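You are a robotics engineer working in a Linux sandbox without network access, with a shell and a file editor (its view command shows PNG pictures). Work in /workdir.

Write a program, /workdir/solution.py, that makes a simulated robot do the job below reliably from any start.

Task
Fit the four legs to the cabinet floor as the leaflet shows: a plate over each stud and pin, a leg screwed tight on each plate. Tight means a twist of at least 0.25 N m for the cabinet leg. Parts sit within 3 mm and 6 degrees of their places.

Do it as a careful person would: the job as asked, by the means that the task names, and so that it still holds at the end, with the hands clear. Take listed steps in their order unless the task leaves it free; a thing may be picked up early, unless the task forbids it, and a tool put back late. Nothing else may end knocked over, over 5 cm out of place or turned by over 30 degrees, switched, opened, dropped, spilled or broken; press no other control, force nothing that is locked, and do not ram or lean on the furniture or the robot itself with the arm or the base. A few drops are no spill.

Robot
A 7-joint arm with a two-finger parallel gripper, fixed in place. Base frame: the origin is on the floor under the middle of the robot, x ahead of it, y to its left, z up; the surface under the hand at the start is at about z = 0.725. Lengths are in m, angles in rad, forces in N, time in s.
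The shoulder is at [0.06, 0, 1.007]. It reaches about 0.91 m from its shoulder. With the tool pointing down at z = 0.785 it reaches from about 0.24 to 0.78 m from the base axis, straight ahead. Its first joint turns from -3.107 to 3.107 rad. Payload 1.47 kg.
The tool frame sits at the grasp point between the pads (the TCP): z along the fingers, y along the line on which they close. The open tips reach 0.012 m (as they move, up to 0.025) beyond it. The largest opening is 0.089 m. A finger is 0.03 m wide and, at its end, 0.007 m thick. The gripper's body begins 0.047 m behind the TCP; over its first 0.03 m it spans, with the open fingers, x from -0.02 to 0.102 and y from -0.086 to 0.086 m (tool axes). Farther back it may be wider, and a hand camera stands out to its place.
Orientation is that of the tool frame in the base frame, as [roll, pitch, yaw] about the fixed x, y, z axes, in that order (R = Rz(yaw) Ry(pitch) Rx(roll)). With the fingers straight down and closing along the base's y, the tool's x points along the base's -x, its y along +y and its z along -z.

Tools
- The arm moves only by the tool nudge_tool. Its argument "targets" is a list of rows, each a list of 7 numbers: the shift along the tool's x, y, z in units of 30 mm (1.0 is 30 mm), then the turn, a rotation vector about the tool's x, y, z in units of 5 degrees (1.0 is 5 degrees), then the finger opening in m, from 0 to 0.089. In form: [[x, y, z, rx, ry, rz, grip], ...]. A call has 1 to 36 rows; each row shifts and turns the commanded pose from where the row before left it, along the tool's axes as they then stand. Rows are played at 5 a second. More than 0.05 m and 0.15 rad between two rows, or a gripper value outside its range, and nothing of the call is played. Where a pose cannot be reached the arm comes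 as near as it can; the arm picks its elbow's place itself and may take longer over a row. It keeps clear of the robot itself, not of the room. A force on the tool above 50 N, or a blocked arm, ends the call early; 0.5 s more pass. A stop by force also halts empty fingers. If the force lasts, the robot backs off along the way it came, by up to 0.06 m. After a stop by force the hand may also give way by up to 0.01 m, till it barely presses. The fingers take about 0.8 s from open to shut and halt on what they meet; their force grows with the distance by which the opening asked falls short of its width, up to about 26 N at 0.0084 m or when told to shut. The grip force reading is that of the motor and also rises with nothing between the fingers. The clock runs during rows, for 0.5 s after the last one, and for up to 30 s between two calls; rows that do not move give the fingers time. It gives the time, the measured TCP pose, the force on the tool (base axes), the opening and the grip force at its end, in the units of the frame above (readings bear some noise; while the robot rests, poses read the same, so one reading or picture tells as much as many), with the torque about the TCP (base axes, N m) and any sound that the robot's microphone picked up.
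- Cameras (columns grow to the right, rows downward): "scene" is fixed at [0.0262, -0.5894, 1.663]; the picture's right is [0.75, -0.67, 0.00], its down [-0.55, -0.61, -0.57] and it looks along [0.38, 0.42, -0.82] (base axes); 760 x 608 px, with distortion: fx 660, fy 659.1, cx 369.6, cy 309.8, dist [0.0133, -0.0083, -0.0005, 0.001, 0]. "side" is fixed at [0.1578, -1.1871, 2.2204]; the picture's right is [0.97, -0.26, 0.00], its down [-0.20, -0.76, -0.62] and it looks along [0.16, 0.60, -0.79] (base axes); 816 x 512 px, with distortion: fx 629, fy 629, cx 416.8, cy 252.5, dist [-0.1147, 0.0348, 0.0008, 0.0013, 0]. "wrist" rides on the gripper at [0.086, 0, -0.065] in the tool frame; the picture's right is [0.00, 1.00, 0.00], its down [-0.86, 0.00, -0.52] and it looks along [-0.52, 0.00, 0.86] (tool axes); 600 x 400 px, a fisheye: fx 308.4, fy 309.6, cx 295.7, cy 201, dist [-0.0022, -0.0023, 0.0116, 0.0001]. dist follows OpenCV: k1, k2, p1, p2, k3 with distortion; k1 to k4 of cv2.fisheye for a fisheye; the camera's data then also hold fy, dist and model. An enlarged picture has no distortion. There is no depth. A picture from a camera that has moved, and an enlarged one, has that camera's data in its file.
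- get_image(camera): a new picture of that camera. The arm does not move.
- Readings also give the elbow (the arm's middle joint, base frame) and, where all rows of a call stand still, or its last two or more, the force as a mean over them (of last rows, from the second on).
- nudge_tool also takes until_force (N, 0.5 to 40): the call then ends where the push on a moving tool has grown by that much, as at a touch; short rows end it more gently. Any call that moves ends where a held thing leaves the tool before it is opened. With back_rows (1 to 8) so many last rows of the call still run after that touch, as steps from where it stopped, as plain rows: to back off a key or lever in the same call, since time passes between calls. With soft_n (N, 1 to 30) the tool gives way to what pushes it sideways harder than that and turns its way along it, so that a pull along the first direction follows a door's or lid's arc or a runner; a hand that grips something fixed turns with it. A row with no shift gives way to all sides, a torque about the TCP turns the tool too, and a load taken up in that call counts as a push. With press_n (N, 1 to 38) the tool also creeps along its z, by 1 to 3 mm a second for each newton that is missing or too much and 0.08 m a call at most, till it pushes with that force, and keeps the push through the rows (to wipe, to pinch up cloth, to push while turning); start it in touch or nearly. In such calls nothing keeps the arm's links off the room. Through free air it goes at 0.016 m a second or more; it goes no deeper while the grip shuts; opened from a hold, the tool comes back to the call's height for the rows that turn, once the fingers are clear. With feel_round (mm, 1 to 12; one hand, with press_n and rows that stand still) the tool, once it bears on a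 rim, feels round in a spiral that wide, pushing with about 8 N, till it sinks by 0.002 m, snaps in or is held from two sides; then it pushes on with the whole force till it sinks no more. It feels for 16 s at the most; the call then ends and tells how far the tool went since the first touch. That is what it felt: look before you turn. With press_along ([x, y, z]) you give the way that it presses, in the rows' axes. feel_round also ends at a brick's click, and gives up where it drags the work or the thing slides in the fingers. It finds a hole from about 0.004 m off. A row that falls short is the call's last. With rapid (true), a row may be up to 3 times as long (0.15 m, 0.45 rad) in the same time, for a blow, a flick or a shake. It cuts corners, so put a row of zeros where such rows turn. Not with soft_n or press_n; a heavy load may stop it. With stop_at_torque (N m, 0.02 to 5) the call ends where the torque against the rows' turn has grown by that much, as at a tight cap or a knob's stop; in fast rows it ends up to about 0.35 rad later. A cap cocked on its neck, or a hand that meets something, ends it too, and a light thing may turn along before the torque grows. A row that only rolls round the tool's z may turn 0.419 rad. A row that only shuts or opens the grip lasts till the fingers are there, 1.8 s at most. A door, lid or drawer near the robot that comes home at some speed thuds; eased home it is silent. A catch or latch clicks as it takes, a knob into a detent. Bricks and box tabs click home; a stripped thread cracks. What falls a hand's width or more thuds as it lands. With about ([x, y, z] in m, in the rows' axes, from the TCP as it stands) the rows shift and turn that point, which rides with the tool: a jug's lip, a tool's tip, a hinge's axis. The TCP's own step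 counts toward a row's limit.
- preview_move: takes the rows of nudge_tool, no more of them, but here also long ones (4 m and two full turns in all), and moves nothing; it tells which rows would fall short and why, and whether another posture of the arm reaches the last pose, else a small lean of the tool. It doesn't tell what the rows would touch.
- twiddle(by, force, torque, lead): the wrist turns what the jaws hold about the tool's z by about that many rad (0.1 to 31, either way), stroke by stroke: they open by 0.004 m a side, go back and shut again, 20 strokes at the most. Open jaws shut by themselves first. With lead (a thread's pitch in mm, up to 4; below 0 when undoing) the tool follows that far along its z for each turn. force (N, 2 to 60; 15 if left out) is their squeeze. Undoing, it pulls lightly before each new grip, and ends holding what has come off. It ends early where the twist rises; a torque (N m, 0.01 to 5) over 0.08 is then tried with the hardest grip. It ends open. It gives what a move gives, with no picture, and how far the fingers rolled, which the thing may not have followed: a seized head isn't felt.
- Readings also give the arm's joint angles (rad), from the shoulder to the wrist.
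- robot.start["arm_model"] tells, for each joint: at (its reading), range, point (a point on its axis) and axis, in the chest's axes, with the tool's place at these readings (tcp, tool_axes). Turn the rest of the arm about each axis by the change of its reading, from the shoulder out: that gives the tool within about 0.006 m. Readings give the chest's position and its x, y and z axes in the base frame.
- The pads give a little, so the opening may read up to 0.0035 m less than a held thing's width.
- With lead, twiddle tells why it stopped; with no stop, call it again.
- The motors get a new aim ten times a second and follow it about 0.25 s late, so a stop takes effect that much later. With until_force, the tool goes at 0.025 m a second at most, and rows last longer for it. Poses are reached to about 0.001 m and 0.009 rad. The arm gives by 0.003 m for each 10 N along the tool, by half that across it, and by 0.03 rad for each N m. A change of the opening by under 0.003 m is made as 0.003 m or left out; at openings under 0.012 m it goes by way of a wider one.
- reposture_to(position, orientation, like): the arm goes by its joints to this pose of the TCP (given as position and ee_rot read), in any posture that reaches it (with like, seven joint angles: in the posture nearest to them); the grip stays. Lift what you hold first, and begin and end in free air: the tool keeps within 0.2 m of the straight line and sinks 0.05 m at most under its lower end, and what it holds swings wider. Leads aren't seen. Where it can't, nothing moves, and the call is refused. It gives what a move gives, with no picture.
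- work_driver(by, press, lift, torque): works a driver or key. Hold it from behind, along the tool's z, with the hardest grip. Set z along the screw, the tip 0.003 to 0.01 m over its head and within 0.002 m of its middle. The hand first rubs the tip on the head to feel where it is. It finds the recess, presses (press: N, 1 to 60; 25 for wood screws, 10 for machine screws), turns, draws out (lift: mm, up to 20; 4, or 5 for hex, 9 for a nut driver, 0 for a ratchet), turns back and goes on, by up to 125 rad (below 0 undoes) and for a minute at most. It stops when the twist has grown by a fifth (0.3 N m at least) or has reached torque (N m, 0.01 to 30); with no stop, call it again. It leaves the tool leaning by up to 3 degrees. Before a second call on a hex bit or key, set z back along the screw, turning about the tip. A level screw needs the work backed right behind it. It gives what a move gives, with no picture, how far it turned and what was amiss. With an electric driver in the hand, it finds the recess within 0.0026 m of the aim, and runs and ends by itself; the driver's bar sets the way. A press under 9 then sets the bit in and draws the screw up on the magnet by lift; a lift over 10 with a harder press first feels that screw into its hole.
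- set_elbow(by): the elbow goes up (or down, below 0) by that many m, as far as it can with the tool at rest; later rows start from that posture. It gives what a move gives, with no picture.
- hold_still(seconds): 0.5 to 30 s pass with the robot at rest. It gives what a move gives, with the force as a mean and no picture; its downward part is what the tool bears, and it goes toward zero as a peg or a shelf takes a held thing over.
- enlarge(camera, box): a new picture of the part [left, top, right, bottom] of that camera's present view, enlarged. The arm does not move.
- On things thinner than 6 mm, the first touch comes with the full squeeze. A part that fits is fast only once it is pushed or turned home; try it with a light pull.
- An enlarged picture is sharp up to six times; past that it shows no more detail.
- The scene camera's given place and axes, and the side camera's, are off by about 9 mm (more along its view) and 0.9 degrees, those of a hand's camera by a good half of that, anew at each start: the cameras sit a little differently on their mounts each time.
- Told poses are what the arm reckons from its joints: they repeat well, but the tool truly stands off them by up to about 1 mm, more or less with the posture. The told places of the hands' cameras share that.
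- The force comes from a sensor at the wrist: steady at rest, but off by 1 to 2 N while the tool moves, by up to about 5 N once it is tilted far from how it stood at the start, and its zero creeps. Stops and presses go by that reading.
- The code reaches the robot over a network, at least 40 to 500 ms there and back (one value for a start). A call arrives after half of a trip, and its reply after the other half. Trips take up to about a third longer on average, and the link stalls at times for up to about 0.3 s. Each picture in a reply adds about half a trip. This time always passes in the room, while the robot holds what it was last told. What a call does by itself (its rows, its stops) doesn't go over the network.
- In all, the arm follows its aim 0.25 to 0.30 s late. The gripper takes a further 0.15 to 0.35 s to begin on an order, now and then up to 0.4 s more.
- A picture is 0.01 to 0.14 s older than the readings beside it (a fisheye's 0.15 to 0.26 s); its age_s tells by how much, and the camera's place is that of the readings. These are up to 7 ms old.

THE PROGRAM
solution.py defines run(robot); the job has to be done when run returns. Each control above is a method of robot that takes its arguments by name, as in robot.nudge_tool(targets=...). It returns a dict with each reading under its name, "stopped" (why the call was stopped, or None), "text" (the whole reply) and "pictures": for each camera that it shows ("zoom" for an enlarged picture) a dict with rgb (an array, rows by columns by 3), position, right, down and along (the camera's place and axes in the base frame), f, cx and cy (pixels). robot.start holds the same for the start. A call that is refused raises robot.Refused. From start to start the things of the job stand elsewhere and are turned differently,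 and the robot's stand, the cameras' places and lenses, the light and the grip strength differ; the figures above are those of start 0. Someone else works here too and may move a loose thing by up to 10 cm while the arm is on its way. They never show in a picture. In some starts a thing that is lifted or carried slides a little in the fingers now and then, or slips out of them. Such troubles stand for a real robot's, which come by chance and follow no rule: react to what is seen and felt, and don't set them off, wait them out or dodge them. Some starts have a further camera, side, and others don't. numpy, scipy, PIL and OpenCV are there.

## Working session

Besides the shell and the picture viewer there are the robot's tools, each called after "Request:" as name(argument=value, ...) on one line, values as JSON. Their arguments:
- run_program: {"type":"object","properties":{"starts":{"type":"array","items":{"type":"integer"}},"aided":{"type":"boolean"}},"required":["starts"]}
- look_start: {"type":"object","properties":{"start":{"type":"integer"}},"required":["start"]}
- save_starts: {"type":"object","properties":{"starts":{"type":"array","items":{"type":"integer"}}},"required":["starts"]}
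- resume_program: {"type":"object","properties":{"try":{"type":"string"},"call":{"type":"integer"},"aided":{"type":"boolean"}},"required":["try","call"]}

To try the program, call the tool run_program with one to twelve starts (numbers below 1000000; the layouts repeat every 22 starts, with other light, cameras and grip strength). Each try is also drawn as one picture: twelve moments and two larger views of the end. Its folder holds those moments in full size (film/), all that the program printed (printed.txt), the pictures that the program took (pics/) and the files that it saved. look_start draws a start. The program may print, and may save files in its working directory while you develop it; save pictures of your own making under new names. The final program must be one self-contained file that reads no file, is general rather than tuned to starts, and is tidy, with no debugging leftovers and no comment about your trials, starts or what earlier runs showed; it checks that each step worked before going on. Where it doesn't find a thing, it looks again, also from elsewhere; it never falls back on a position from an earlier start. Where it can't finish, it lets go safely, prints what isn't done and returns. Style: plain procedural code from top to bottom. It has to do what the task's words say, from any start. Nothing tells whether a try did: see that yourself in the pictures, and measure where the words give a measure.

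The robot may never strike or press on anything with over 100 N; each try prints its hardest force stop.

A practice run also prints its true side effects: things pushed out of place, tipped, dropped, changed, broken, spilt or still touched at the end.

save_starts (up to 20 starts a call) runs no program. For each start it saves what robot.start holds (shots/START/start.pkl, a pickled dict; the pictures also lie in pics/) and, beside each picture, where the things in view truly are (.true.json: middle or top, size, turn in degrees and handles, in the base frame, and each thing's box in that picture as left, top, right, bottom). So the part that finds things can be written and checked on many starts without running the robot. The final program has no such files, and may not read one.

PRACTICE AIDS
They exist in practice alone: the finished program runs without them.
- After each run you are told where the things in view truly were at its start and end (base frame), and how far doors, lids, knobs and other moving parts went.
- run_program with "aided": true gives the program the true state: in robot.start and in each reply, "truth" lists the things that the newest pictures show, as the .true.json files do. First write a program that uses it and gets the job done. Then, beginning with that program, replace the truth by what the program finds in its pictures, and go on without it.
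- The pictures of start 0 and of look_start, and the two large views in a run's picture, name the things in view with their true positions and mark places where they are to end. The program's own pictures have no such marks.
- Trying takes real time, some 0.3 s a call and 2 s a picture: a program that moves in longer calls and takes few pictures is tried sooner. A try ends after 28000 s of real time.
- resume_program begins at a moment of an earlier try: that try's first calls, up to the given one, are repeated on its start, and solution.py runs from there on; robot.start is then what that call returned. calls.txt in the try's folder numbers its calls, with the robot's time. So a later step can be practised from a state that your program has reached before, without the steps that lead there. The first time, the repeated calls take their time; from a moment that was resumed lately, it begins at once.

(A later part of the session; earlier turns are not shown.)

```bash
cd /workdir; cat dev/p6_*.py
```

```text
# ---------------------------------------------------------------- keeping clear

def outside(*excesses):
    """Distance from a solid, given how far the points lie beyond each of its bounds."""
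    excesses = np.array(excesses)
    return np.sqrt(np.sum(np.maximum(excesses, 0) ** 2, 0)) + np.minimum(excesses.max(0), 0)


def distance_to(kind, pose, points):
    x, y, z = to_local(pose, points).T

    def rod(radius, low, high, place=0.0):
        return outside(np.hypot(x - place, y) - radius, low - z, z - high)

    if kind == "plate":
        along = np.clip(x / 0.042 - 0.15, 0, 1)
        return rod(0.027 - 0.011 * along, 0, PLATE_THICKNESS, 0.042 * along)
    if kind == "leg":
        return np.min([rod(0.0225, 0, 0.01), rod(0.0175, 0, 0.08), rod(0.025, 0.08, LEG_LENGTH)], 0)
    if kind == "station":
        return np.minimum(rod(0.006, 0, STUD_HEIGHT), rod(0.005, 0, 0.011, PIN_OFFSET))
    if kind == "panel":
        return outside(np.abs(x) - PANEL[0] / 2, np.abs(y) - PANEL[1] / 2, z)
    before = z * np.sin(LEAFLET_LEAN) - x * np.cos(LEAFLET_LEAN)
    return outside(before, np.abs(y) - LEAFLET[0] / 2, z - LEAFLET[1] * np.cos(LEAFLET_LEAN)) - 0.008


def clearance(points, without=None):
    """How far each point is from the table, the wall and the known things but one."""
    flat = points.reshape(-1, 3)
    room = flat[:, 2] - TABLE_HEIGHT
    if "leaflet" in S:
        room = np.min([room, S["leaflet"][0][0] + WALL_BEHIND_LEAFLET - flat[:, 0],
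                       distance_to("leaflet", S["leaflet"], flat), distance_to("panel", S["panel"], flat)], 0)
        things = [("station", station(index)) for index in range(4)]
        things += [(kind, seat(kind, index)) for kind, index in S["fitted"]]
        things += [(part["kind"], part["pose"]) for part in S["loose"] if part is not without]
        for kind, pose in things:
            near = np.abs(flat - middle(kind, pose)).max(1) < 0.14
            room[near] = np.minimum(room[near], distance_to(kind, pose, flat[near]))
    return room.reshape(points.shape[:-1])


def hand_balls(opening):
    """The hand as rows of x, y, z and the room needed round that point, in the tool frame."""
    balls = [(x, side * (opening / 2 + out), fingertip(opening) - back, 0.0015 + 0.08 * back)
             for back in (0, 0.008, 0.016, 0.026, 0.04, 0.055, 0.07) for side in (-1, 1)
             for x in np.linspace(-0.015, 0.015, 5)
             for out in (0, np.interp(back, *FINGER_THICKNESS))]
    balls += [(0, y, -0.068, 0.028) for y in (-0.045, -0.02, 0.02, 0.045)]
    balls += [(0, y, -0.105, 0.045) for y in (-0.02, 0.02)] + [(0, 0, z, 0.055) for z in (-0.15, -0.2, -0.25)]
    balls += [(0.086, 0, -0.068, 0.031), (0.055, 0, -0.09, 0.02), (-0.05, 0, -0.115, 0.037)]
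    return np.array(balls)


def part_points(kind):
    if kind == "plate":
        return PLATE_SOLID[::2]
    return np.vstack([ring(radius, z, 12) for z, radius in
                      ((0, 0.0225), (0, 0.01), (0.02, 0.018), (0.04, 0.018), (0.06, 0.018), (0.08, 0.025), (0.1, 0.025))])


def spare_room(poses, balls, without=None):
    """For each pose the least room left round the balls that ride on it."""
    points = np.array([to_world(pose, balls[:, :3]) for pose in poses])
    return (clearance(points, without) - balls[:, 3]).min(1)


def arm_room(joints):
    """For each posture the least room left round the forearm and the wrist."""
    places = forward(joints)[2]
    elbow, wrist, flange = places[:, 3:4], places[:, 5:6], places[:, 6:7]
    share = np.linspace(0, 1, 6)[:, None]
    points = np.concatenate([elbow + (wrist - elbow) * share, wrist + (flange - wrist) * share[1:3]], 1)
    return clearance(points).min(1) - 0.07


def route(goal, goal_joints):
    """The lowest clear way to the goal: up, across and down.  None if there is none."""
    start, joints = S["aim"], np.array(S["reply"]["joint angles"])
    balls = hand_balls(S["reply"]["opening"])
    if S["held"]:
        points = to_world(S["held"]["pose"], part_points(S["held"]["kind"]))
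        balls = np.vstack([balls, np.c_[points, np.full(len(points), 0.002)]])
    wanted = min(0.012, spare_room([goal], balls)[0] - 0.002)
    count = int(max(np.linalg.norm(goal[0] - start[0]) / 0.03, np.abs(goal_joints - joints).sum() / 0.25)) + 2
    shares = np.linspace(0, 1, count)[:, None]
    guesses = joints + (goal_joints - joints) * shares
    swung, turns = forward(guesses)[:2]
    turns[0], turns[-1] = start[1], goal[1]
    bulge = swung - swung[0] - (swung[-1] - swung[0]) * shares
    for lift, inward, bend in sorted(itertools.product(np.arange(-0.02, 0.26, 0.02), (0, 0.08, 0.16), (0, 1)),
                                     key=lambda way: way @ np.array([1, 0.5, 0.1])):
        ends = np.array([start[0], goal[0]])
        if lift >= 0:
            ends[:, 2] = ends[:, 2].max() + lift
        across = ends[0] + (ends[1] - ends[0]) * shares + bend * bulge
        across[:, :2] -= inward * np.sin(np.pi * shares) * unit_rows(across[:, :2] - S["shoulder"][:2])
        corners = [*zip(across, turns), goal]
        way = [line(before, after, 0.015) for before, after in zip(corners, corners[1:])]
        if spare_room(sum(way, []), balls).min() < wanted:
            continue
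        found, reached = solve_joints(across, turns, guesses)
        if reached[1:-1].all() and np.abs(np.diff(found, axis=0)).max() < 0.6 and arm_room(found[1:]).min() > 0:
            return smoothed([start] + corners, 0.03 if S["held"] else 0.045)
    return None


def smoothed(corners, step):
    """Rows through the corners, leaving out those that add nothing."""
    poses = [corners[0]]
    for corner in corners[1:]:
        if np.linalg.norm(corner[0] - poses[-1][0]) > 1e-5 or angle_between(corner[1], poses[-1][1]) > 1e-4:
            poses += line(poses[-1], corner, step)
    return poses[1:]


def travel(goal, joints=None):
    """Move through free air to the goal, arriving in a posture like the given one."""
    if joints is None:
        joints = postures([goal])[0][0]
    joints, reached = solve_joints(goal[0][None], goal[1][None], joints[None])
    way = route(goal, joints[0]) if reached[0] else None
    if way is None:
        raise Mishap("there is no clear way")
    if not play(way):
        raise Mishap("the arm didn't get there")
    if abs(S["reply"]["joint angles"][2] - joints[0, 2]) > 0.4:
        call("set_elbow", by=0.2)


# ---------------------------------------------------------------- choosing grasps and places

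PAD_DEPTH = 0.011
HOVER = 0.09


def plate_grasps(pose):
    """Ways to take a plate, as (its pose, the tool's pose on it, width, cost, fit to mount with)."""
    swivels = [base + off for base in (0, 180) for off in (0, -10, 10, -20, 20, -30, 30)] + [90, 270]
    for swivel, tilt, flip in itertools.product(swivels, (0, 20, 32, 42, 52), (0, 180)):
        lengthwise = swivel in (90, 270)
        width, centre = (0.085, 0.0155) if lengthwise else (0.054, 0.0)
        if tilt == 0 and flip:
            continue
        lean = np.radians(tilt)
        axes = turn(UP * np.radians(swivel + 180)) @ turn(-Y * lean) @ DOWN @ turn(UP * np.radians(flip))
        side = -np.sign(axes[2, 0]) if tilt else 0.0
        place = centre * X - axes @ (side * 0.015 * min(1, tilt / 45), 0, fingertip(width))
        place[2] = 0.0025 + fingertip(width) * np.cos(lean) + 0.015 * np.sin(lean)
        cost = 0.02 * abs((swivel + 45) % 90 - 45) + 0.015 * tilt + 0.3 * bool(flip) + 1.5 * lengthwise
        yield pose, (place, axes), width, cost, tilt == 0 and abs(swivel) <= 10


def leg_grasps(pose):
    """Ways to take a leg: by its foot, from above or aslant, and by its body."""
    axis = pose[1][:, 2]
    under = unit(np.cross(np.cross(axis, -UP), axis)) if abs(axis[2]) < 0.95 else pose[1][:, 0]
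    upright = np.c_[under, np.cross(axis, under), axis]
    holds = [(0.0835, 90, 0.05, 0)] + [(0.089, slant, 0.05, abs(slant - 45) / 30) for slant in (30, 37, 45, 55)]
    holds += [(0.04, slant, 0.035, 0.8 + abs(slant) / 60) for slant in (-45, -25, 0, 25, 45)]
    for (along, slant, width, cost), roll, flip, shallow in itertools.product(
            holds, np.arange(0, 360, 7.5), (0, 180), (0, 0.009)):
        if slant == 90 and (flip or shallow) or roll % 15 and (slant or abs(axis[2]) > 0.5):
            continue
        rolled = pose[0], upright @ turn(UP * np.radians(roll))
        axes = turn(Y * np.radians(slant + 90)) @ turn(UP * np.radians(flip))
        world = rolled[1] @ axes
        if world[2, 2] < -0.45 and abs(world[2, 1]) < 0.68:
            place = along * UP - (PAD_DEPTH + shallow) * axes[:, 2]
            yield (rolled, (place, axes), width,
                   cost + 2 * abs(world[2, 1]) + 0.6 * bool(flip) + 100 * shallow, slant == 90)


def usable_grasps(part, without):
    """The grasps of a part that are clear and within reach, best first."""
    options = list((plate_grasps if part["kind"] == "plate" else leg_grasps)(part["pose"]))
    grasps = []
    for width in {option[2] for option in options}:
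        left = [option for option in options if option[2] == width]
        room = spare_room([compose(*option[:2]) for option in left], hand_balls(width), without)
        left = [option for option, spare in zip(left, room) if spare > 0]
        for play_room, extra in (0.024, 0.0), (0.014, 0.3), (0.008, 0.8):
            opening = min(width + play_room, WIDE_OPEN)
            if not left:
                break
            tools = [compose(*option[:2]) for option in left]
            room = np.min([spare_room([shifted(tool, UP * up) for tool in tools], hand_balls(opening), without)
                           for up in (0, 0.02, 0.05, HOVER)], 0)
            grasps += [dict(pose=pose, hold=hold, tool=tool, width=width, opening=opening, mounts=mounts,
                            cost=cost + extra + 100 * max(0, 0.005 - spare) * (part["kind"] == "leg"))
                       for (pose, hold, _, cost, mounts), tool, spare in zip(left, tools, room) if spare > 0]
            left = [option for option, spare in zip(left, room) if spare <= 0]
    return within_reach(grasps, HOVER)


def within_reach(options, rise):
    """The options whose tool pose the arm can take and rise from, with their postures, best first."""
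    if not options:
        return []
    joints, strain = postures([option["tool"] for option in options])
    positions, axes = (np.array(column) for column in zip(*(option["tool"] for option in options)))
    good = np.isfinite(strain) & solve_joints(positions + UP * rise, axes, joints)[1] & (arm_room(joints) > 0)
    effort = 0.06 * np.abs(joints - S["reply"]["joint angles"]).sum(1)
    effort += 0.5 * min(4, max(0, S["failures"] - 1)) * np.random.default_rng(S["failures"]).random(len(options))
    options = [dict(option, joints=joints[i], cost=option["cost"] + strain[i] + effort[i])
               for i, option in enumerate(options) if good[i]]
    return sorted(options, key=lambda option: option["cost"])


def free_spots(part, without):
    """Places on the table or the panel with room for the part, the nearest first."""
    here = middle(part["kind"], part["pose"])
    spots = np.vstack([here, here + grid(*[np.arange(-0.45, 0.46, 0.03)] * 2, [0])])
    reach = np.linalg.norm(spots[:, :2] - S["shoulder"][:2], axis=1)
    on_table = np.array([cv2.pointPolygonTest(S["table top"], spot[:2].tolist(), True) > -0.005 for spot in spots])
    edge = (np.abs(to_local(S["panel"], spots)[:, :2]) - PANEL[:2] / 2).max(1)
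    spots = spots[on_table & (reach > 0.3) & (reach < 0.66) & (np.abs(edge) > 0.05)]
    spots[:, 2] = [floor_at(spot) + 0.045 for spot in spots]
    spots = spots[clearance(spots, without) > 0.0445]
    return spots[np.argsort([gap(spot, here) for spot in spots])]


def places_for(part, grasp, attitude, without):
    """Ways to set the part down out of this grasp, best first."""
    kind, here = part["kind"], middle(part["kind"], part["pose"])
    spots = free_spots(part, without)
    spots = np.vstack([spots[:6], spots[6:66:4], spots[66::12]])
    options = [dict(pose=pose, tool=compose(pose, grasp["hold"]), cost=5 * gap(spot, here))
               for spot in spots for yaw in np.arange(0, 2 * np.pi, np.pi / 6)
               for pose in [resting(kind, spot, yaw, attitude)]]
    options = [option for option in options if option["tool"][1][2, 2] < -0.45]
    if not options:
        return []
    body = np.c_[part_points(kind), np.full(len(part_points(kind)), 0.012)]
    tools = [option["tool"] for option in options]
    room = np.min([spare_room([shifted(option["pose"], UP * 0.014) for option in options], body, without),
                   spare_room([shifted(tool, UP * 0.003) for tool in tools], hand_balls(grasp["width"] + 0.02), without)
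                   - 0.003], 0)
    return within_reach([option for option, spare in zip(options, room) if spare > 0], 0.06)


def stations_for(part, grasp):
    """The open stations at which this grasp can mount the part, best first."""
    kind = part["kind"]
    spins = [0.0] if kind == "plate" else np.arange(0, 2 * np.pi, np.pi / 4)
    options = [dict(kind=kind, station=index, pose=pose, tool=compose(pose, grasp["hold"]),
                    cost=5 * gap(pose[0], part["pose"][0]))
               for index in open_stations(kind) for spin in spins
               for pose in [compose(seat(kind, index), (np.zeros(3), turn(UP * spin)))]]
    return [option for option in within_reach(options, 0.035)[:6] if side_view(option, part)]


def side_view(place, without=None):
    """A tool pose beside a station from which the camera sees the stud past the held part."""
    position, axes = place["tool"]
    for offset in (0.058, 0, 0), (0.04, 0.055, 0), (0.04, -0.055, 0), (0.01, 0.07, 0), (0.01, -0.07, 0):
        tool = position + UP * (0.045 if place["kind"] == "plate" else 0.035) - axes @ offset, axes
        if (solve_joints(tool[0][None], axes[None], place["joints"][None])[1][0]
                and spare_room([tool], hand_balls(0.06), without)[0] > 0.005):
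            return tool
    return None


def open_stations(kind):
    return [index for index in range(4) if (kind, index) not in S["fitted"]]


def plan_for(part, aims, without):
    """A grasp of the part and where to take it: to a station, or else where it can be got there from."""
    grasps = usable_grasps(part, without)
    for rank, aim in enumerate(aims):
        if aim == "station":
            suited = [grasp for grasp in grasps if grasp["mounts"]]
        else:
            suited = [grasp for grasp in grasps if (resting(part["kind"], X, 0, aim)[1] @ grasp["hold"][1])[2, 2] < -0.45]
        for grasp in suited[:3]:
            places = stations_for(part, grasp) if aim == "station" else places_for(part, grasp, aim, without)
            for place in places[:3] + places[3:40:6]:
                if aim == "station" or plan_for(dict(part, pose=place["pose"]), aims[:rank], without):
                    return grasp, dict(place, aim=aim)
    return None


def plan_to_make_room(stuck):
    """A neighbour of a part that can't be taken, a grasp of it and a place farther off."""
    def distance(part):
        return gap(middle(part["kind"], part["pose"]), middle(stuck["kind"], stuck["pose"]))

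    for part in sorted(S["loose"], key=distance)[1:3]:
        for grasp in usable_grasps(part, part)[:3] if distance(part) < 0.22 else []:
            for place in places_for(part, grasp, "lying", part):
                if distance(dict(part, pose=place["pose"])) > 0.25:
                    return part, grasp, dict(place, aim="lying")
    return None
```

```bash
cd /workdir; cat dev/p7_*.py
```

```text
# ---------------------------------------------------------------- looking round

SURVEYS = [[(0.52, 0.47, swing) for swing in (0.8, 0.27, -0.27, -0.8)],
           [(0.38, 0.4, swing) for swing in (-0.9, -0.3, 0.3, 0.9)],
           [(0.68, 0.42, swing) for swing in (0.75, 0.45, -0.45, -0.75)]]


def survey_views(stops):
    views = []
    for reach, distance, swing in stops:
        spot = np.r_[S["shoulder"][:2], TABLE_HEIGHT] + reach * heading(swing)
        try:
            travel(looking_at(spot, distance, swing, 0.545))
        except Mishap:
            continue
        views.append(snapshot())
    return views


def missing(kind):
    return len(open_stations(kind)) - sum(part["kind"] == kind for part in S["loose"])


def survey(views=None):
    """Find the panel, the leaflet and the loose parts, looking from more places till all are seen."""
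    seen = []
    for stops in SURVEYS:
        seen += views or survey_views(stops)
        views = None
        if seen and find_fixtures(seen):
            parts = find_parts(seen)
            S["loose"] = [part for kind in KINDS for part in
                          [part for part in parts if part["kind"] == kind][:len(open_stations(kind))]]
            note_table_top()
            if not any(map(missing, KINDS)) and all(part["score"] > 0.45 for part in S["loose"]):
                return


def find_fixtures(views):
    if "wood" not in S:
        learn_wood(views)
    panel, leaflet = find_panel(views), find_leaflet(views)
    if panel is None or leaflet is None:
        return False
    S.update(panel=panel, leaflet=leaflet)
    return True


def note_table_top():
    """Keep the stretch between the things as they were first found: it is surely table."""
    if "table top" not in S:
        points = [middle(part["kind"], part["pose"]) for part in S["loose"] if part["score"] > 0.45]
        points += list(to_world(S["panel"], SHAPES["panel"][1][0]))
        S["table top"] = cv2.convexHull(np.float32(points)[:, :2].copy())


def see_station(view, guess, reach):
    """The bare stud and pin near the guess; None if they aren't there."""
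    pose, found = fit([view], "station", slide_to_edges(view, "station", guess, reach),
                      LEVEL * (1, 1, 1, 1, 1, 0.25) + 0.5 * reach * np.r_[UP, 0, 0, 0] * (not S["mount"].any()), 0.001)
    return pose if found > 0.45 else None


def calibrate(index):
    """Look at one stud and pin from several sides to learn how the camera sits on the hand."""
    guess = station(index)
    outward = bearing(guess[0] - S["shoulder"])
    views, poses = [], []
    for distance, yaw, lean, aside in ((0.25, 0, 0.4, 0), (0.19, 0, 0, 0.07), (0.19, 0, 0, -0.07),
                                       (0.19, -1.9, 0, 0), (0.19, -0.6, 0.35, 0), (0.19, 1.9, 0, 0)):
        spot = middle("station", guess)
        tool = looking_at(spot, distance, outward + yaw, lean)
        travel(shifted(tool, aside * tool[1][:, 1]))
        view = close_up(spot, 0.11)
        pose = see_station(view, guess, 0.025)
        if pose is not None:
            views.append(view)
            poses.append(pose)
    if len(views) < 5:
        return False
    for _ in range(2):
        pose, misfit = solve_mount(views, poses)
        views = [mounted(view) for view in views]
        poses = [fit([view], "station", pose, LEVEL + 0.005 * np.r_[UP, 0, 0, 0], 0.001)[0] for view in views]
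    if misfit > 0.001:
        S["mount"] = np.zeros(6)
    return misfit <= 0.001


def get_to_know_the_table():
    """Find everything and calibrate the camera.  False if that fails."""
    for stops in SURVEYS + SURVEYS:
        views = survey_views(stops)
        if not views or not find_fixtures(views):
            continue
        S["loose"] = find_parts(views)
        for index in sorted(range(4), key=lambda index: abs(gap(station(index)[0], S["shoulder"]) - 0.45))[:2]:
            try:
                if calibrate(index):
                    survey([mounted(view) for view in views])
                    return True
            except Mishap:
                get_clear()
    return False


# ---------------------------------------------------------------- taking and setting down

def lower(pose, force, step=0.002):
    """Go slowly to the pose, stopping at a touch.  Gives the height that is left."""
    move(pose, step, until_force=force)
    return measured()[0][2] - pose[0][2]


def rise(height):
    return move(shifted(S["aim"], UP * height))


def let_go(opening):
    S["held"] = None
    set_grip(opening)


def look_at_part(part):
    """The part as it lies now, seen from where the hand hovers; None if it has been moved."""
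    view = clear_of_fixtures(snapshot())
    seen = judged([view], part["kind"], part["pose"], doubt=0.006)
    near = gap(middle(part["kind"], seen["pose"]), middle(part["kind"], part["pose"])) < 0.012
    return seen if near and seen["score"] > 0.45 else None


def take(part, grasp):
    """Hover over the part, look once more, grip it and lift it."""
    S["grip"] = grasp["opening"]
    travel(shifted(grasp["tool"], UP * HOVER), grasp["joints"])
    seen = look_at_part(part)
    if seen is None:
        raise Mishap(f"a {part['kind']} isn't where it was")
    pose = compose(compose(seen["pose"], inverse(part["pose"])), grasp["pose"])
    if abs(pose[1][2, 2]) > 0.95 and part["kind"] == "leg":
        pose = seen["pose"][0], grasp["pose"][1]
    tool = compose(pose, grasp["hold"])
    move(shifted(tool, UP * 0.06))
    lower(shifted(tool, UP * 0.012), 7, 0.005)
    if abs(lower(steered(tool, 0.012), 7, 0.003)) > 0.003:
        raise Mishap("the fingers met something")
    if not -0.004 < set_grip(0) - grasp["width"] < 0.007:
        let_go(grasp["opening"])
        raise Mishap(f"the fingers missed the {part['kind']}")
    S["loose"] = [other for other in S["loose"] if other is not part]
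    S["held"] = dict(kind=part["kind"], pose=compose(inverse(measured()), pose), width=grasp["width"])
    rise(0.06)


def steered(tool, height):
    """What to command for the tool to arrive at this pose, judging by how it stands this high over it."""
    position, axes = measured()
    lag = (S["aim"][0] - position) * (1, 1, 0)
    return tool[0] + np.clip(lag, -0.002, 0.002), S["aim"][1] @ axes.T @ tool[1]


def look_in_hand():
    """Measure how the held part sits between the fingers.  Gives the tool's exact pose."""
    kind, last = S["held"]["kind"], S["held"]["pose"]
    view = close_up(to_world(measured(), middle(kind, last)), 0.13)
    local = dict(view, eye=compose(inverse(view["tool"]), view["eye"]))
    leeway = np.array([0.01, 0.001, 0.01, 0.05, 0.3, 0.1])
    pose, found = fit([local], kind, last, leeway, 0.002)
    if found < 0.6:
        slides = grid((-0.008, 0, 0.008), [0], (-0.006, 0, 0.006), [0], (-0.3, -0.15, 0, 0.15, 0.3), [0])
        pose, found = max((fit([local], kind, nudged(last, PAD_DEPTH * UP, slide), leeway, 0.004) for slide in slides),
                          key=lambda result: result[1])
    if found > 0.45:
        S["held"]["pose"] = pose
    return view["tool"] if found > 0.45 else None


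def tool_for(pose):
    """The tool pose that brings the held part to this pose; a leg may be rolled as it comes."""
    held = S["held"]["pose"]
    if S["held"]["kind"] == "leg":
        now = S["aim"][1] @ held[1]
        pose = pose[0], Rotation.align_vectors(pose[1][:, 2], now[:, 2])[0].as_matrix() @ now
    return compose(pose, inverse(held))


def set_down(place, opening):
    """Carry the held part to a free place and leave it there."""
    kind = S["held"]["kind"]
    travel(shifted(place["tool"], UP * 0.06), place["joints"])
    look_in_hand()
    tool = tool_for(place["pose"])
    move(shifted(tool, UP * 0.06))
    lower(shifted(tool, UP * 0.006), 6, 0.005)
    if not 0.001 < lower(shifted(tool, -UP * 0.005), 3, 0.001) < 0.01:
        raise Mishap(f"the {kind} didn't meet the table where it should")
    let_go(opening)
    S["loose"].append(dict(kind=kind, pose=place["pose"], score=1.0))
    rise(HOVER)


# ---------------------------------------------------------------- mounting

def see_seat(kind, index):
    """Where exactly the held part belongs at this station; None if the station isn't there."""
    guess = station(index)
    view = close_up(middle("station", guess), 0.12)
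    view = behind(view, kind, compose(view["tool"], S["held"]["pose"]))
    if kind == "plate":
        pose = see_station(view, guess, 0.014)
    else:
        plate = judged([view], "plate", slide_to_edges(view, "plate", guess, 0.014), doubt=0.002)
        pose, found = fit([view], "stud", plate["pose"], LEVEL * (0.1, 0.1, 0, 0, 0, 0), 0.0008)
        pose = pose if plate["score"] > 0.4 and found > 0.4 else None
    if pose is None:
        return None
    S["panel"] = shifted(S["panel"], pose[0] - guess[0])
    return shifted(pose, UP * PLATE_THICKNESS * (kind == "leg"))


def centre_over(pose, height):
    """Bring the held part to this height over the pose, till the readings show it centred."""
    tool = tool_for(pose)
    command = tool
    for drop in 0.003, 0.002, 0.001, 0.0005, 0.0:
        move(shifted(command, UP * (height + drop)), 0.01)
        now = compose(measured(), S["held"]["pose"])
        wanted = compose(tool, S["held"]["pose"])
        error = np.r_[(wanted[0] - now[0]) * (1, 1, 0), Rotation.from_matrix(wanted[1] @ now[1].T).as_rotvec()]
        if np.linalg.norm(error[:3]) < 0.0003 and np.linalg.norm(error[3:]) < 0.012:
            break
        command = nudged(command, pose[0], 0.8 * error)
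    return command


def slip_on(place):
    """Put the held part over the stud and lower it as far as it goes.  True if it went on."""
    kind, index = S["held"]["kind"], place["station"]
    stud = STUD_HEIGHT - PLATE_THICKNESS * (kind == "leg")
    rest = THREAD_LENGTH * (kind == "leg")
    beside = side_view(place)
    if beside is None:
        return False
    travel(beside, place["joints"])
    for miss in (0, 0), (0, 0), (1, 0), (-1, 0), (0, 1), (0, -1):
        pose = see_seat(kind, index)
        if pose is None:
            raise Mishap("the stud isn't where it was")
        pose = shifted(pose, 0.001 * np.r_[miss, 0])
        move(shifted(tool_for(pose), UP * (stud + 0.018)))
        if look_in_hand() is None or not sits_well():
            return False
        move(shifted(tool_for(pose), UP * (stud + 0.012)))
        command = centre_over(pose, stud + 0.003)
        left = lower(shifted(command, UP * (rest - 0.004)), 7, 0.001) - 0.004
        if abs(left) < 0.0025:
            return True
        move(shifted(command, UP * (stud + 0.018)), 0.005)
        if look_in_hand() is None:
            return False
        move(beside)
    return False


def sits_well():
    """Whether the held part can be mounted as it sits; a leg has to lie on the wrist's axis."""
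    place, axes = S["held"]["pose"]
    if S["held"]["kind"] == "plate":
        return axes[2, 2] < -0.95 and 0.016 < place[2] < 0.034
    foot = place + LEG_LENGTH * axes[:, 2]
    return max(np.hypot(*place[:2]), np.hypot(*foot[:2])) < 0.002 and foot[2] < 0.008


def is_seated(kind, index):
    """Look whether the part sits right down in its place."""
    guess = seat(kind, index)
    view = close_up(middle(kind, guess), 0.16)
    if kind == "leg":
        seen = judged([view], kind, guess, ANY_WAY * (1, 1, 1, 0, 0, 0), 0.003)
        return seen["score"] > 0.35 and gap(seen["pose"][0], guess[0]) < 0.01 and seen["pose"][0][2] < guess[0][2] + 0.0025
    seen = judged([view], kind, guess, ANY_WAY, 0.002)
    stud, found = fit([view], "stud", seen["pose"], LEVEL * (0.1, 0.1, 0, 0, 0, 0), 0.001)
    return (seen["score"] > 0.4 and found > 0.4 and gap(stud[0], seen["pose"][0]) < 0.0015
            and abs(seen["pose"][0][2] - guess[0][2]) < 0.0025 and angle_between(seen["pose"][1], guess[1]) < 0.07)


def screw_tight():
    """Turn the leg in the fingers down its thread.  True if the twist rose to the torque twice running."""
    S["held"], stops = None, 0
    for _ in range(6):
        reply = call("twiddle", by=31, force=25, torque=TORQUE, lead=THREAD_PITCH_MM)
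        S["aim"], S["grip"] = measured(), reply["opening"]
        stops = stops + 1 if "rose to the torque" in (reply["stopped"] or "") else 0
        if stops == 2:
            return True
    return False


def mount(place, opening):
    """Fit the held part to its station and check that it sits."""
    kind, index = S["held"]["kind"], place["station"]
    if not slip_on(place):
        raise Mishap(f"the {kind} didn't go over the stud")
    tight = kind == "plate" or screw_tight()
    let_go(max(opening, S["grip"]))
    rise(0.05)
    move(shifted(S["aim"], -0.035 * S["aim"][1][:, 0] * (kind == "leg")))
    if not (tight and is_seated(kind, index)):
        raise Mishap(f"the {kind} doesn't sit right")
    S["fitted"].append((kind, index))
    S["failures"] = 0
    print(f"{kind} {4 - len(open_stations(kind))} of 4 is fitted")


# ---------------------------------------------------------------- the job

def next_move(kind):
    """The part to handle now, with its grasp and its destination."""
    def urgency(part):
        standing = kind == "leg" and part["pose"][1][2, 2] > 0.9
        return not standing, min(gap(middle(kind, part["pose"]), station(index)[0]) for index in range(4))

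    aims = ("station", "lying") if kind == "plate" else ("station", "upright", "lying")
    parts = sorted((part for part in S["loose"] if part["kind"] == kind), key=urgency)
    for part in parts:
        plan = plan_for(part, aims, part)
        if plan:
            return part, *plan
    for plan in filter(None, map(plan_to_make_room, parts)):
        return plan
    raise Mishap(f"no {kind} can be seen and taken")


def put_back():
    """Leave the held part on a free place."""
    held = S["held"]
    part = dict(kind=held["kind"], pose=compose(measured(), held["pose"]))
    standing = held["kind"] == "leg" and part["pose"][1][2, 2] > 0.7
    pose = held["pose"]
    if held["kind"] == "leg" and not standing:
        under = unit(np.cross(np.cross(pose[1][:, 2], UP), pose[1][:, 2]))
        pose = pose[0], np.c_[under, np.cross(pose[1][:, 2], under), pose[1][:, 2]]
    grasp = dict(hold=inverse(pose), width=held["width"])
    for place in places_for(part, grasp, "upright" if standing else "lying", None)[:60:15]:
        try:
            return set_down(place, held["width"] + 0.02)
        except Mishap:
            if not S["held"]:
                return
            rise(0.06)
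    lower(shifted(S["aim"], -UP * 0.2), 4, 0.003)
    let_go(held["width"] + 0.02)


def get_clear():
    """Free the hand and lift it off the work."""
    for _ in range(3):
        try:
            if S["held"]:
                rise(0.03)
                put_back()
            rise(np.clip(TABLE_HEIGHT + 0.2 - S["aim"][0][2], 0.0, 0.15))
            set_grip(WIDE_OPEN)
            return
        except Mishap:
            continue


def work():
    """Fit all plates, then all legs; after a mishap get clear, look round and go on."""
    for _ in range(80):
        kind = next((kind for kind in KINDS if open_stations(kind)), None)
        if kind is None or S["failures"] > 8:
            return
        try:
            part, grasp, place = next_move(kind)
            take(part, grasp)
            if place["aim"] == "station":
                mount(place, grasp["width"] + 0.02)
            else:
                set_down(place, grasp["width"] + 0.02)
        except Mishap as mishap:
            print(f"{mishap}; looking again")
            S["failures"] += 1
            get_clear()
            survey()


def run(robot):
    S.clear()
    S.update(robot=robot, reply=robot.start, grip=WIDE_OPEN, mount=np.zeros(6), held=None, loose=[], fitted=[],
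             failures=0)
    S["aim"] = measured()
    read_arm(robot.start)
    if get_to_know_the_table():
        work()
    get_clear()
    for kind in KINDS:
        if open_stations(kind):
            print(f"Not done: {len(open_stations(kind))} of the 4 {kind}s aren't fitted.")
```

```bash
cd /workdir; cat dev/rec.py; cut -c1-260 runs/007_start0/notes.txt
```

```text
import pickle, time, numpy as np, cv2
class Rec:
    """Development wrapper: logs every call and keeps the replies."""
    def __init__(s, robot, log):
        s._r=robot; s.start=robot.start; s.Refused=robot.Refused; s.n=0; s.log=log
        s.f=open('log.pkl','wb'); s.tag=''; s.dump('start',{},robot.start)
    def dump(s,name,kw,r):
        r=dict(r,pictures={k:dict(p,rgb=cv2.imencode('.jpg',np.ascontiguousarray(p['rgb']),[1,97,cv2.IMWRITE_JPEG_SAMPLING_FACTOR,cv2.IMWRITE_JPEG_SAMPLING_FACTOR_444])[1]) for k,p in r['pictures'].items()})
        pickle.dump((name,kw,r,s.tag),s.f); s.f.flush()
    def __getattr__(s,name):
        fn=getattr(s._r,name)
        def call(**kw):
            t=time.time(); s.n+=1
            try: r=fn(**kw)
            except s.Refused as e:
                print(f'  #{s.n} {name} REFUSED {e}',file=s.log); raise
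            s.dump(name,kw,r)
            k={a:(b if a!='targets' else len(b)) for a,b in kw.items() if a not in('like','position','orientation','camera')}
            std=('time_s','position','ee_rot','wrist_force','wrist_torque','opening','grip_force','joint angles','elbow','joints allow','chest','stopped','mean force')
            extra=[l[:150] for l in r['text'].split('\n') if not l.startswith(std)]
            k=','.join(f'{a[:6]}={b}' for a,b in k.items())
            if 'position' in r:
                print(f"  #{s.n} {name[:7]} {k} t={r['time_s']} p={r['position']} F={r['wrist_force']} o={r['opening']} q={np.round(r['joint angles'],1).tolist()} {(r['stopped'] or '')[:90]} {extra or ''} ({time.time()-t:.0f}s)",file=s.log)
            else: print(f"  #{s.n} {name} {k} ({time.time()-t:.0f}s)",file=s.log)
            return r
        return call
def load(d):
    out=[]
    with open(d+'/log.pkl','rb') as f:
        while True:
            try: out.append(pickle.load(f))
            except (EOFError,pickle.UnpicklingError): return out
            for p in out[-1][2]['pictures'].values():
                if p['rgb'].ndim<3: p['rgb']=cv2.imdecode(p['rgb'],1)
  #1 nudge_t target=18 t=4.9 p=[0.395, 0.3443, 1.0952] F=[0.4, 0.2, 0.3] o=0.0889 q=[0.3, -0.4, 0.4, 2.3, 0.3, 0.7, -0.2]   (4s)
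  #2 set_elb by=0.2 t=6.5 p=[0.3949, 0.3445, 1.0948] F=[0.3, 0.0, 0.1] o=0.0889 q=[0.8, -0.4, 0.0, 2.3, 0.0, 0.7, -0.0]  ['out of reach, approached as far as the arm can: row 1'] (1s)
  #3 get_image  (1s)
  #4 nudge_t target=9 t=9.9 p=[0.5239, 0.1276, 1.095] F=[0.2, 0.3, 0.1] o=0.0889 q=[0.4, -0.4, -0.2, 2.3, -0.1, 0.7, 0.1]   (2s)
  #5 get_image  (1s)
  #6 nudge_t target=9 t=13.4 p=[0.524, -0.1286, 1.095] F=[0.5, 0.0, 0.6] o=0.0889 q=[0.1, -0.4, -0.4, 2.3, -0.2, 0.7, 0.2]   (4s)
  #7 get_image  (1s)
  #8 nudge_t target=9 t=16.7 p=[0.396, -0.3454, 1.0943] F=[0.9, 0.3, 0.3] o=0.0889 q=[-0.2, -0.5, -0.5, 2.3, -0.4, 0.8, 0.3]   (3s)
  #9 set_elb by=0.2 t=18.1 p=[0.396, -0.3454, 1.094] F=[0.3, 0.4, 0.5] o=0.0889 q=[-0.4, -0.4, -0.4, 2.3, -0.2, 0.7, 0.2]  ['out of reach, approached as far as the arm can: row 1'] (1s)
  #10 get_image  (1s)
  #11 nudge_t target=20 t=30.0 p=[0.3953, 0.1988, 0.9092] F=[0.3, 0.6, 0.1] o=0.0889 q=[0.5, -0.4, 0.1, 2.8, 0.0, 0.4, -0.0]   (10s)
  #12 enlarge box=[228, 135, 361, 268] (1s)
  #13 nudge_t target=7 t=33.1 p=[0.4554, 0.1515, 0.8522] F=[0.0, 0.5, -0.1] o=0.0889 q=[0.4, 0.0, -0.0, 2.4, 0.0, 0.7, -0.1]   (2s)
  #14 enlarge box=[103, 118, 267, 282] (1s)
  #15 nudge_t target=5 t=36.0 p=[0.3859, 0.2736, 0.8521] F=[-0.2, 0.5, 0.2] o=0.0889 q=[0.5, 0.0, 0.2, 2.4, -0.0, 0.7, 0.2]   (3s)
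  #16 enlarge box=[321, 117, 486, 281] (1s)
  #17 nudge_t target=18 t=41.4 p=[0.4128, 0.1939, 0.8529] F=[-0.1, 0.1, 0.0] o=0.0889 q=[0.4, -0.0, 0.1, 2.4, 0.0, 0.7, 1.9]   (6s)
  #18 enlarge box=[209, 115, 382, 288] (1s)
  #19 nudge_t target=10 t=45.2 p=[0.3884, 0.2087, 0.8502] F=[0.4, 0.0, 0.1] o=0.0889 q=[0.5, -0.2, 0.1, 2.7, -0.5, 0.4, 1.2]   (3s)
  #20 enlarge box=[207, 113, 381, 287] (1s)
  #21 nudge_t target=18 t=50.5 p=[0.4007, 0.2147, 0.8521] F=[-0.4, -0.1, 0.0] o=0.0889 q=[0.7, -0.0, -0.1, 2.4, -0.0, 0.7, -1.9]   (4s)
  #22 enlarge box=[209, 113, 384, 288] (1s)
[22 63s] solve_mount misfit 0.60 [408.3 199.6 742.9] rv[ 0.  0. 90.] cpu0.0
[22 63s] solve_mount misfit 0.60 [408.3 199.6 743. ] rv[ 0.  0. 90.] cpu0.0
[22 63s] calibrate True [-4.  -2.5  2.8  1.6 -4.8 -8.6] cpu2.1
[22 70s] survey panel [482.5  10.9 743. ] rv[ 0.  -0.  90.2] leaflet [702.5  22.5 725. ] rv[0.  0.  1.7]
      plate [ 517.  -315.8  731. ] ax[-52.3 -85.2  -0. ] s0.75
      plate [515.5 367.7 731. ] ax[55.2 83.4 -0. ] s0.75
      plate [652.9 295.3 731. ] ax[100.   -0.8   0. ] s0.74
      plate [ 716.  -261.1  731. ] ax[-69.1 -72.3  -0. ] s0.68
      leg [401.6 437.1 748.8] ax[ 21.8 -97.5   3.6] s0.76
      leg [645.7 424.1 748.8] ax[ 94.9 -31.3   3.6] s0.76
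      leg [ 330.6 -408.1  748.8] ax[63.7 77.   3.6] s0.73
      leg [ 504.8 -498.4  748.8] ax[19.2 98.1  3.6] s0.72 cpu6.6
[22 70s] next_move plate [652.9 295.3 731. ] ax[100.   -0.8   0. ] s0.74 -> station 1 [554.  201.1 743. ] costs 0.4 1.0 w0.054 o0.078 z[   0.    0. -100.] cpu0.2
[22 70s] > take
  #23 nudge_t target=14 t=62.1 p=[0.6373, 0.2952, 0.8392] F=[-0.3, 0.2, -0.3] o=0.0781 q=[0.6, 0.7, -0.1, 1.3, 0.1, 1.1, -2.7]   (8s)
  #24 get_image  (1s)
[24 79s] look_at_part plate [651.5 292.7 731. ] ax[100.   -1.5  -0. ] s0.83 found 0.89 cpu0.1
  #25 nudge_t target=2 t=64.1 p=[0.636, 0.2935, 0.8099] F=[-0.3, -0.1, 0.5] o=0.0781 q=[0.5, 0.8, -0.1, 1.4, 0.1, 1.0, -2.7]   (1s)
  #26 nudge_t target=10,until_=7 t=67.0 p=[0.6361, 0.2933, 0.7612] F=[-0.3, 0.4, -0.2] o=0.0781 q=[0.5, 0.9, -0.1, 1.4, 0.1, 0.9, -2.7]   (2s)
[26 83s] lower left -0.6 xy [0.1 0.4] F[-0.3, 0.4, -0.2] cpu0.0
  #27 nudge_t target=5,until_=7 t=69.0 p=[0.6363, 0.293, 0.7495] F=[-0.2, 0.0, 0.0] o=0.0781 q=[0.5, 0.9, -0.1, 1.4, 0.1, 0.9, -2.7]   (1s)
[27 85s] lower left -0.3 xy [0.5 0.5] F[-0.2, 0.0, 0.0] cpu0.0
  #28 nudge_t target=2 t=71.4 p=[0.6362, 0.293, 0.7496] F=[-0.2, 0.0, 0.0] o=0.0539 q=[0.5, 0.9, -0.1, 1.4, 0.1, 0.9, -2.7]   (3s)
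  #29 nudge_t target=2 t=72.9 p=[0.6368, 0.2924, 0.8098] F=[-0.1, 0.1, 0.0] o=0.0539 q=[0.6, 0.8, -0.1, 1.4, 0.1, 1.0, -2.7]   (2s)
[29 89s] > mount
  #30 nudge_t target=36 t=81.0 p=[0.5768, 0.2687, 0.8135] F=[-0.3, 0.2, -0.2] o=0.0539 q=[1.1, 0.7, -0.8, 1.7, 0.6, 1.0, 0.4]   (9s)
  #31 nudge_t target=14 t=84.9 p=[0.5539, 0.2587, 0.8149] F=[-0.1, 0.4, -0.4] o=0.0539 q=[1.3, 0.8, -1.0, 1.8, 0.8, 1.0, 1.6]   (5s)
  #32 set_elb by=0.2 t=86.6 p=[0.5538, 0.259, 0.8146] F=[-0.3, -0.1, -0.1] o=0.0539 q=[0.8, 0.5, -0.3, 1.9, 0.2, 0.8, 1.9]  ['out of reach, approached as far as the arm can: row 1'] (2s)
  #33 enlarge box=[171, 0, 443, 271] (1s)
[33 106s] see_seat [552.2 199.9 743. ] rv[ 0.  -0.  89.7] {'plate': np.float64(0.89), 'station': np.float64(0.69)} cpu0.1
  #34 nudge_t target=2 t=88.6 p=[0.552, 0.2002, 0.8144] F=[-0.4, 0.5, -0.5] o=0.0539 q=[0.7, 0.4, -0.4, 2.0, 0.2, 0.8, 1.8]   (2s)
  #35 enlarge box=[162, 113, 449, 400] (1s)
[35 109s] look_in_hand True [-1.4  0.2 24.8] x[-100.     0.8    0.4] z[  -0.4   -0.2 -100. ] found 0.77 reading [-0.6  0.6  0.1] cpu0.1
  #36 nudge_t target=1 t=90.4 p=[0.5528, 0.1988, 0.8083] F=[-0.6, -0.2, -0.3] o=0.0539 q=[0.7, 0.4, -0.4, 2.0, 0.2, 0.8, 1.8]   (2s)
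  #37 nudge_t target=1 t=91.5 p=[0.5531, 0.1984, 0.8033] F=[-0.3, 0.3, -0.1] o=0.0539 q=[0.7, 0.5, -0.4, 2.0, 0.2, 0.7, 1.8]   (1s)
  #38 nudge_t target=1 t=92.7 p=[0.5527, 0.1984, 0.8014] F=[0.0, 0.4, -0.4] o=0.0539 q=[0.7, 0.5, -0.4, 2.0, 0.2, 0.7, 1.8]   (2s)
  #39 nudge_t target=1 t=93.8 p=[0.5516, 0.199, 0.8002] F=[-0.2, 0.4, -0.2] o=0.0539 q=[0.7, 0.5, -0.4, 2.0, 0.2, 0.7, 1.8]   (2s)
  #40 nudge_t target=1 t=94.9 p=[0.5527, 0.1982, 0.8002] F=[-0.4, 0.2, -0.2] o=0.0539 q=[0.7, 0.5, -0.4, 2.0, 0.2, 0.7, 1.8]   (2s)
  #41 nudge_t target=1 t=96.0 p=[0.5524, 0.198, 0.7999] F=[-0.3, 0.6, -0.3] o=0.0539 q=[0.7, 0.5, -0.4, 2.0, 0.2, 0.7, 1.8]   (2s)
[41 119s] centre_over part off [ 0.1 -0.2 32.1] lag [-0.5 -0.1 -2.1] cpu0.0
  #42 nudge_t target=35,until_=7 t=104.3 p=[0.5521, 0.1994, 0.7672] F=[-0.5, 1.5, 0.4] o=0.0539 q=[0.7, 0.5, -0.3, 2.0, 0.3, 0.7, 1.8] stopped in row 35: the force on the tool changed by as much as was asked; the commanded po  (13s)
[42 131s] lower left 3.4 xy [0.2 1.5] F[-0.5, 1.5, 0.4] cpu0.0
  #43 nudge_t target=2 t=106.1 p=[0.5523, 0.1981, 0.7675] F=[-0.2, 0.2, 0.1] o=0.0737 q=[0.7, 0.5, -0.3, 2.0, 0.3, 0.7, 1.8]   (3s)
  #44 nudge_t target=2 t=107.4 p=[0.5517, 0.1981, 0.8173] F=[-0.7, -0.1, 0.1] o=0.0737 q=[0.7, 0.4, -0.4, 2.0, 0.2, 0.8, 1.8]   (1s)
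  #45 nudge_t target=1 t=108.5 p=[0.5521, 0.1982, 0.8173] F=[-0.5, 0.4, 0.3] o=0.0737 q=[0.7, 0.4, -0.4, 2.0, 0.2, 0.8, 1.8]   (1s)
  #46 enlarge box=[166, 102, 443, 379] (1s)
[46 138s] is_seated True 0.78 cpu0.1
[46 138s] PRINT plate 1 of 4 is fitted
[46 138s] next_move plate [ 517.  -315.8  731. ] ax[-52.3 -85.2  -0. ] s0.75 -> station 2 [ 553.3 -180.1  743. ] costs 0.3 1.0 w0.054 o0.078 z[   0.   -0. -100.] cpu0.2
[46 138s] > take
  #47 nudge_t target=23 t=115.0 p=[0.5271, -0.302, 0.8398] F=[-0.1, 0.7, -0.6] o=0.0777 q=[-0.4, 0.4, -0.2, 1.8, 0.1, 0.9, -1.7]   (6s)
  #48 get_image  (2s)
[48 145s] look_at_part plate [ 513.9 -315.2  731. ] ax[-53.1 -84.7  -0. ] s0.80 found 0.87 cpu0.1
  #49 nudge_t target=2 t=117.0 p=[0.524, -0.3013, 0.81] F=[-0.3, 0.1, 0.2] o=0.0777 q=[-0.4, 0.5, -0.2, 1.9, 0.1, 0.8, -1.7]   (1s)
  #50 nudge_t target=10,until_=7 t=119.9 p=[0.5244, -0.3017, 0.7619] F=[-0.3, 0.0, -0.4] o=0.0777 q=[-0.4, 0.6, -0.2, 1.9, 0.2, 0.7, -1.7]   (3s)
[50 150s] lower left 0.1 xy [2.2 0.4] F[-0.3, 0.0, -0.4] cpu0.0
  #51 nudge_t target=5,until_=7 t=121.8 p=[0.5214, -0.3018, 0.7502] F=[-0.4, 0.3, -0.1] o=0.0777 q=[-0.4, 0.6, -0.2, 1.9, 0.2, 0.7, -1.7]   (2s)
[51 152s] lower left 0.4 xy [1.2 0.6] F[-0.4, 0.3, -0.1] cpu0.0
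  #52 nudge_t target=2 t=124.2 p=[0.5222, -0.3026, 0.7505] F=[-0.3, 0.2, 0.3] o=0.0539 q=[-0.4, 0.6, -0.2, 1.9, 0.2, 0.7, -1.7]   (4s)
  #53 nudge_t target=2 t=125.5 p=[0.5219, -0.3017, 0.8101] F=[-0.3, 0.2, -0.4] o=0.0539 q=[-0.4, 0.5, -0.2, 1.9, 0.2, 0.8, -1.7]   (2s)
[53 157s] > mount
  #54 nudge_t target=4 t=127.5 p=[0.5544, -0.2373, 0.8123] F=[-0.4, 0.3, -0.4] o=0.0539 q=[-0.3, 0.5, -0.1, 1.9, 0.1, 0.8, -2.1]   (3s)
  #55 enlarge box=[168, 0, 444, 275] (1s)
[55 162s] see_seat [ 553.2 -181.5  743. ] rv[ -0.   -0.  -89.9] {'plate': np.float64(0.87), 'station': np.float64(0.65), 'stud': np.float64(0.79)} cpu0.2
  #56 nudge_t target=2 t=129.6 p=[0.5545, -0.1821, 0.8139] F=[-0.4, 0.3, -0.5] o=0.0539 q=[-0.3, 0.4, -0.1, 2.0, 0.1, 0.8, -2.0]   (3s)
  #57 enlarge box=[162, 113, 448, 400] (2s)
[57 167s] look_in_hand True [-2.1  0.1 25.9] x[-100.     0.6    0.4] z[  -0.4    0.5 -100. ] found 0.83 reading [ 0.1 -0.5  0.1] cpu0.1
  #58 nudge_t target=1 t=131.3 p=[0.5547, -0.1783, 0.8088] F=[-0.4, 0.2, -0.3] o=0.0539 q=[-0.3, 0.4, -0.1, 2.0, 0.1, 0.7, -2.0]   (2s)
  #59 nudge_t target=1 t=132.5 p=[0.5548, -0.1786, 0.8023] F=[-0.4, 0.3, -0.4] o=0.0539 q=[-0.3, 0.4, -0.1, 2.0, 0.1, 0.7, -2.0]   (2s)
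  #60 nudge_t target=1 t=133.6 p=[0.5522, -0.1797, 0.8011] F=[0.0, 0.3, -0.5] o=0.0539 q=[-0.3, 0.4, -0.1, 2.0, 0.1, 0.7, -2.0]   (2s)
  #61 nudge_t target=1 t=134.7 p=[0.5533, -0.1786, 0.8001] F=[-0.1, 0.3, -0.2] o=0.0539 q=[-0.3, 0.4, -0.1, 2.0, 0.1, 0.7, -2.0]   (2s)
  #62 nudge_t target=1 t=135.9 p=[0.5534, -0.18, 0.8001] F=[0.0, 0.3, -0.4] o=0.0539 q=[-0.3, 0.4, -0.1, 2.0, 0.1, 0.7, -1.9]   (2s)
  #63 nudge_t target=1 t=137.0 p=[0.5523, -0.1793, 0.7992] F=[-0.6, 0.9, 0.1] o=0.0539 q=[-0.3, 0.4, -0.1, 2.0, 0.1, 0.7, -2.0]   (2s)
[63 178s] centre_over part off [-0.7  0.1 30.3] lag [-1.  -0.3 -0.3] cpu0.0
  #64 nudge_t target=35,until_=7 t=144.9 p=[0.5525, -0.1795, 0.7687] F=[-0.7, 0.3, 0.4] o=0.0539 q=[-0.2, 0.5, -0.1, 2.0, 0.1, 0.6, -2.0] stopped in row 35: the force on the tool changed by as much as was asked; the commanded po  (15s)
[64 193s] lower left 3.8 xy [0.7 0.1] F[-0.7, 0.3, 0.4] cpu0.0
  #65 nudge_t target=2 t=146.7 p=[0.5525, -0.1795, 0.7687] F=[-0.4, 0.3, 0.0] o=0.0737 q=[-0.2, 0.5, -0.1, 2.0, 0.1, 0.6, -2.0]   (2s)
  #66 nudge_t target=2 t=148.1 p=[0.5528, -0.1791, 0.8191] F=[-0.5, 0.5, -0.4] o=0.0737 q=[-0.2, 0.4, -0.1, 2.0, 0.1, 0.8, -2.0]   (1s)
  #67 nudge_t target=1 t=149.2 p=[0.5528, -0.1791, 0.8188] F=[-0.3, 0.4, -0.2] o=0.0737 q=[-0.2, 0.4, -0.1, 2.0, 0.1, 0.8, -2.0]   (1s)
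  #68 enlarge box=[167, 103, 442, 378] (1s)
[68 199s] is_seated True 0.77 cpu0.1
[68 199s] PRINT plate 2 of 4 is fitted
[68 199s] END
```

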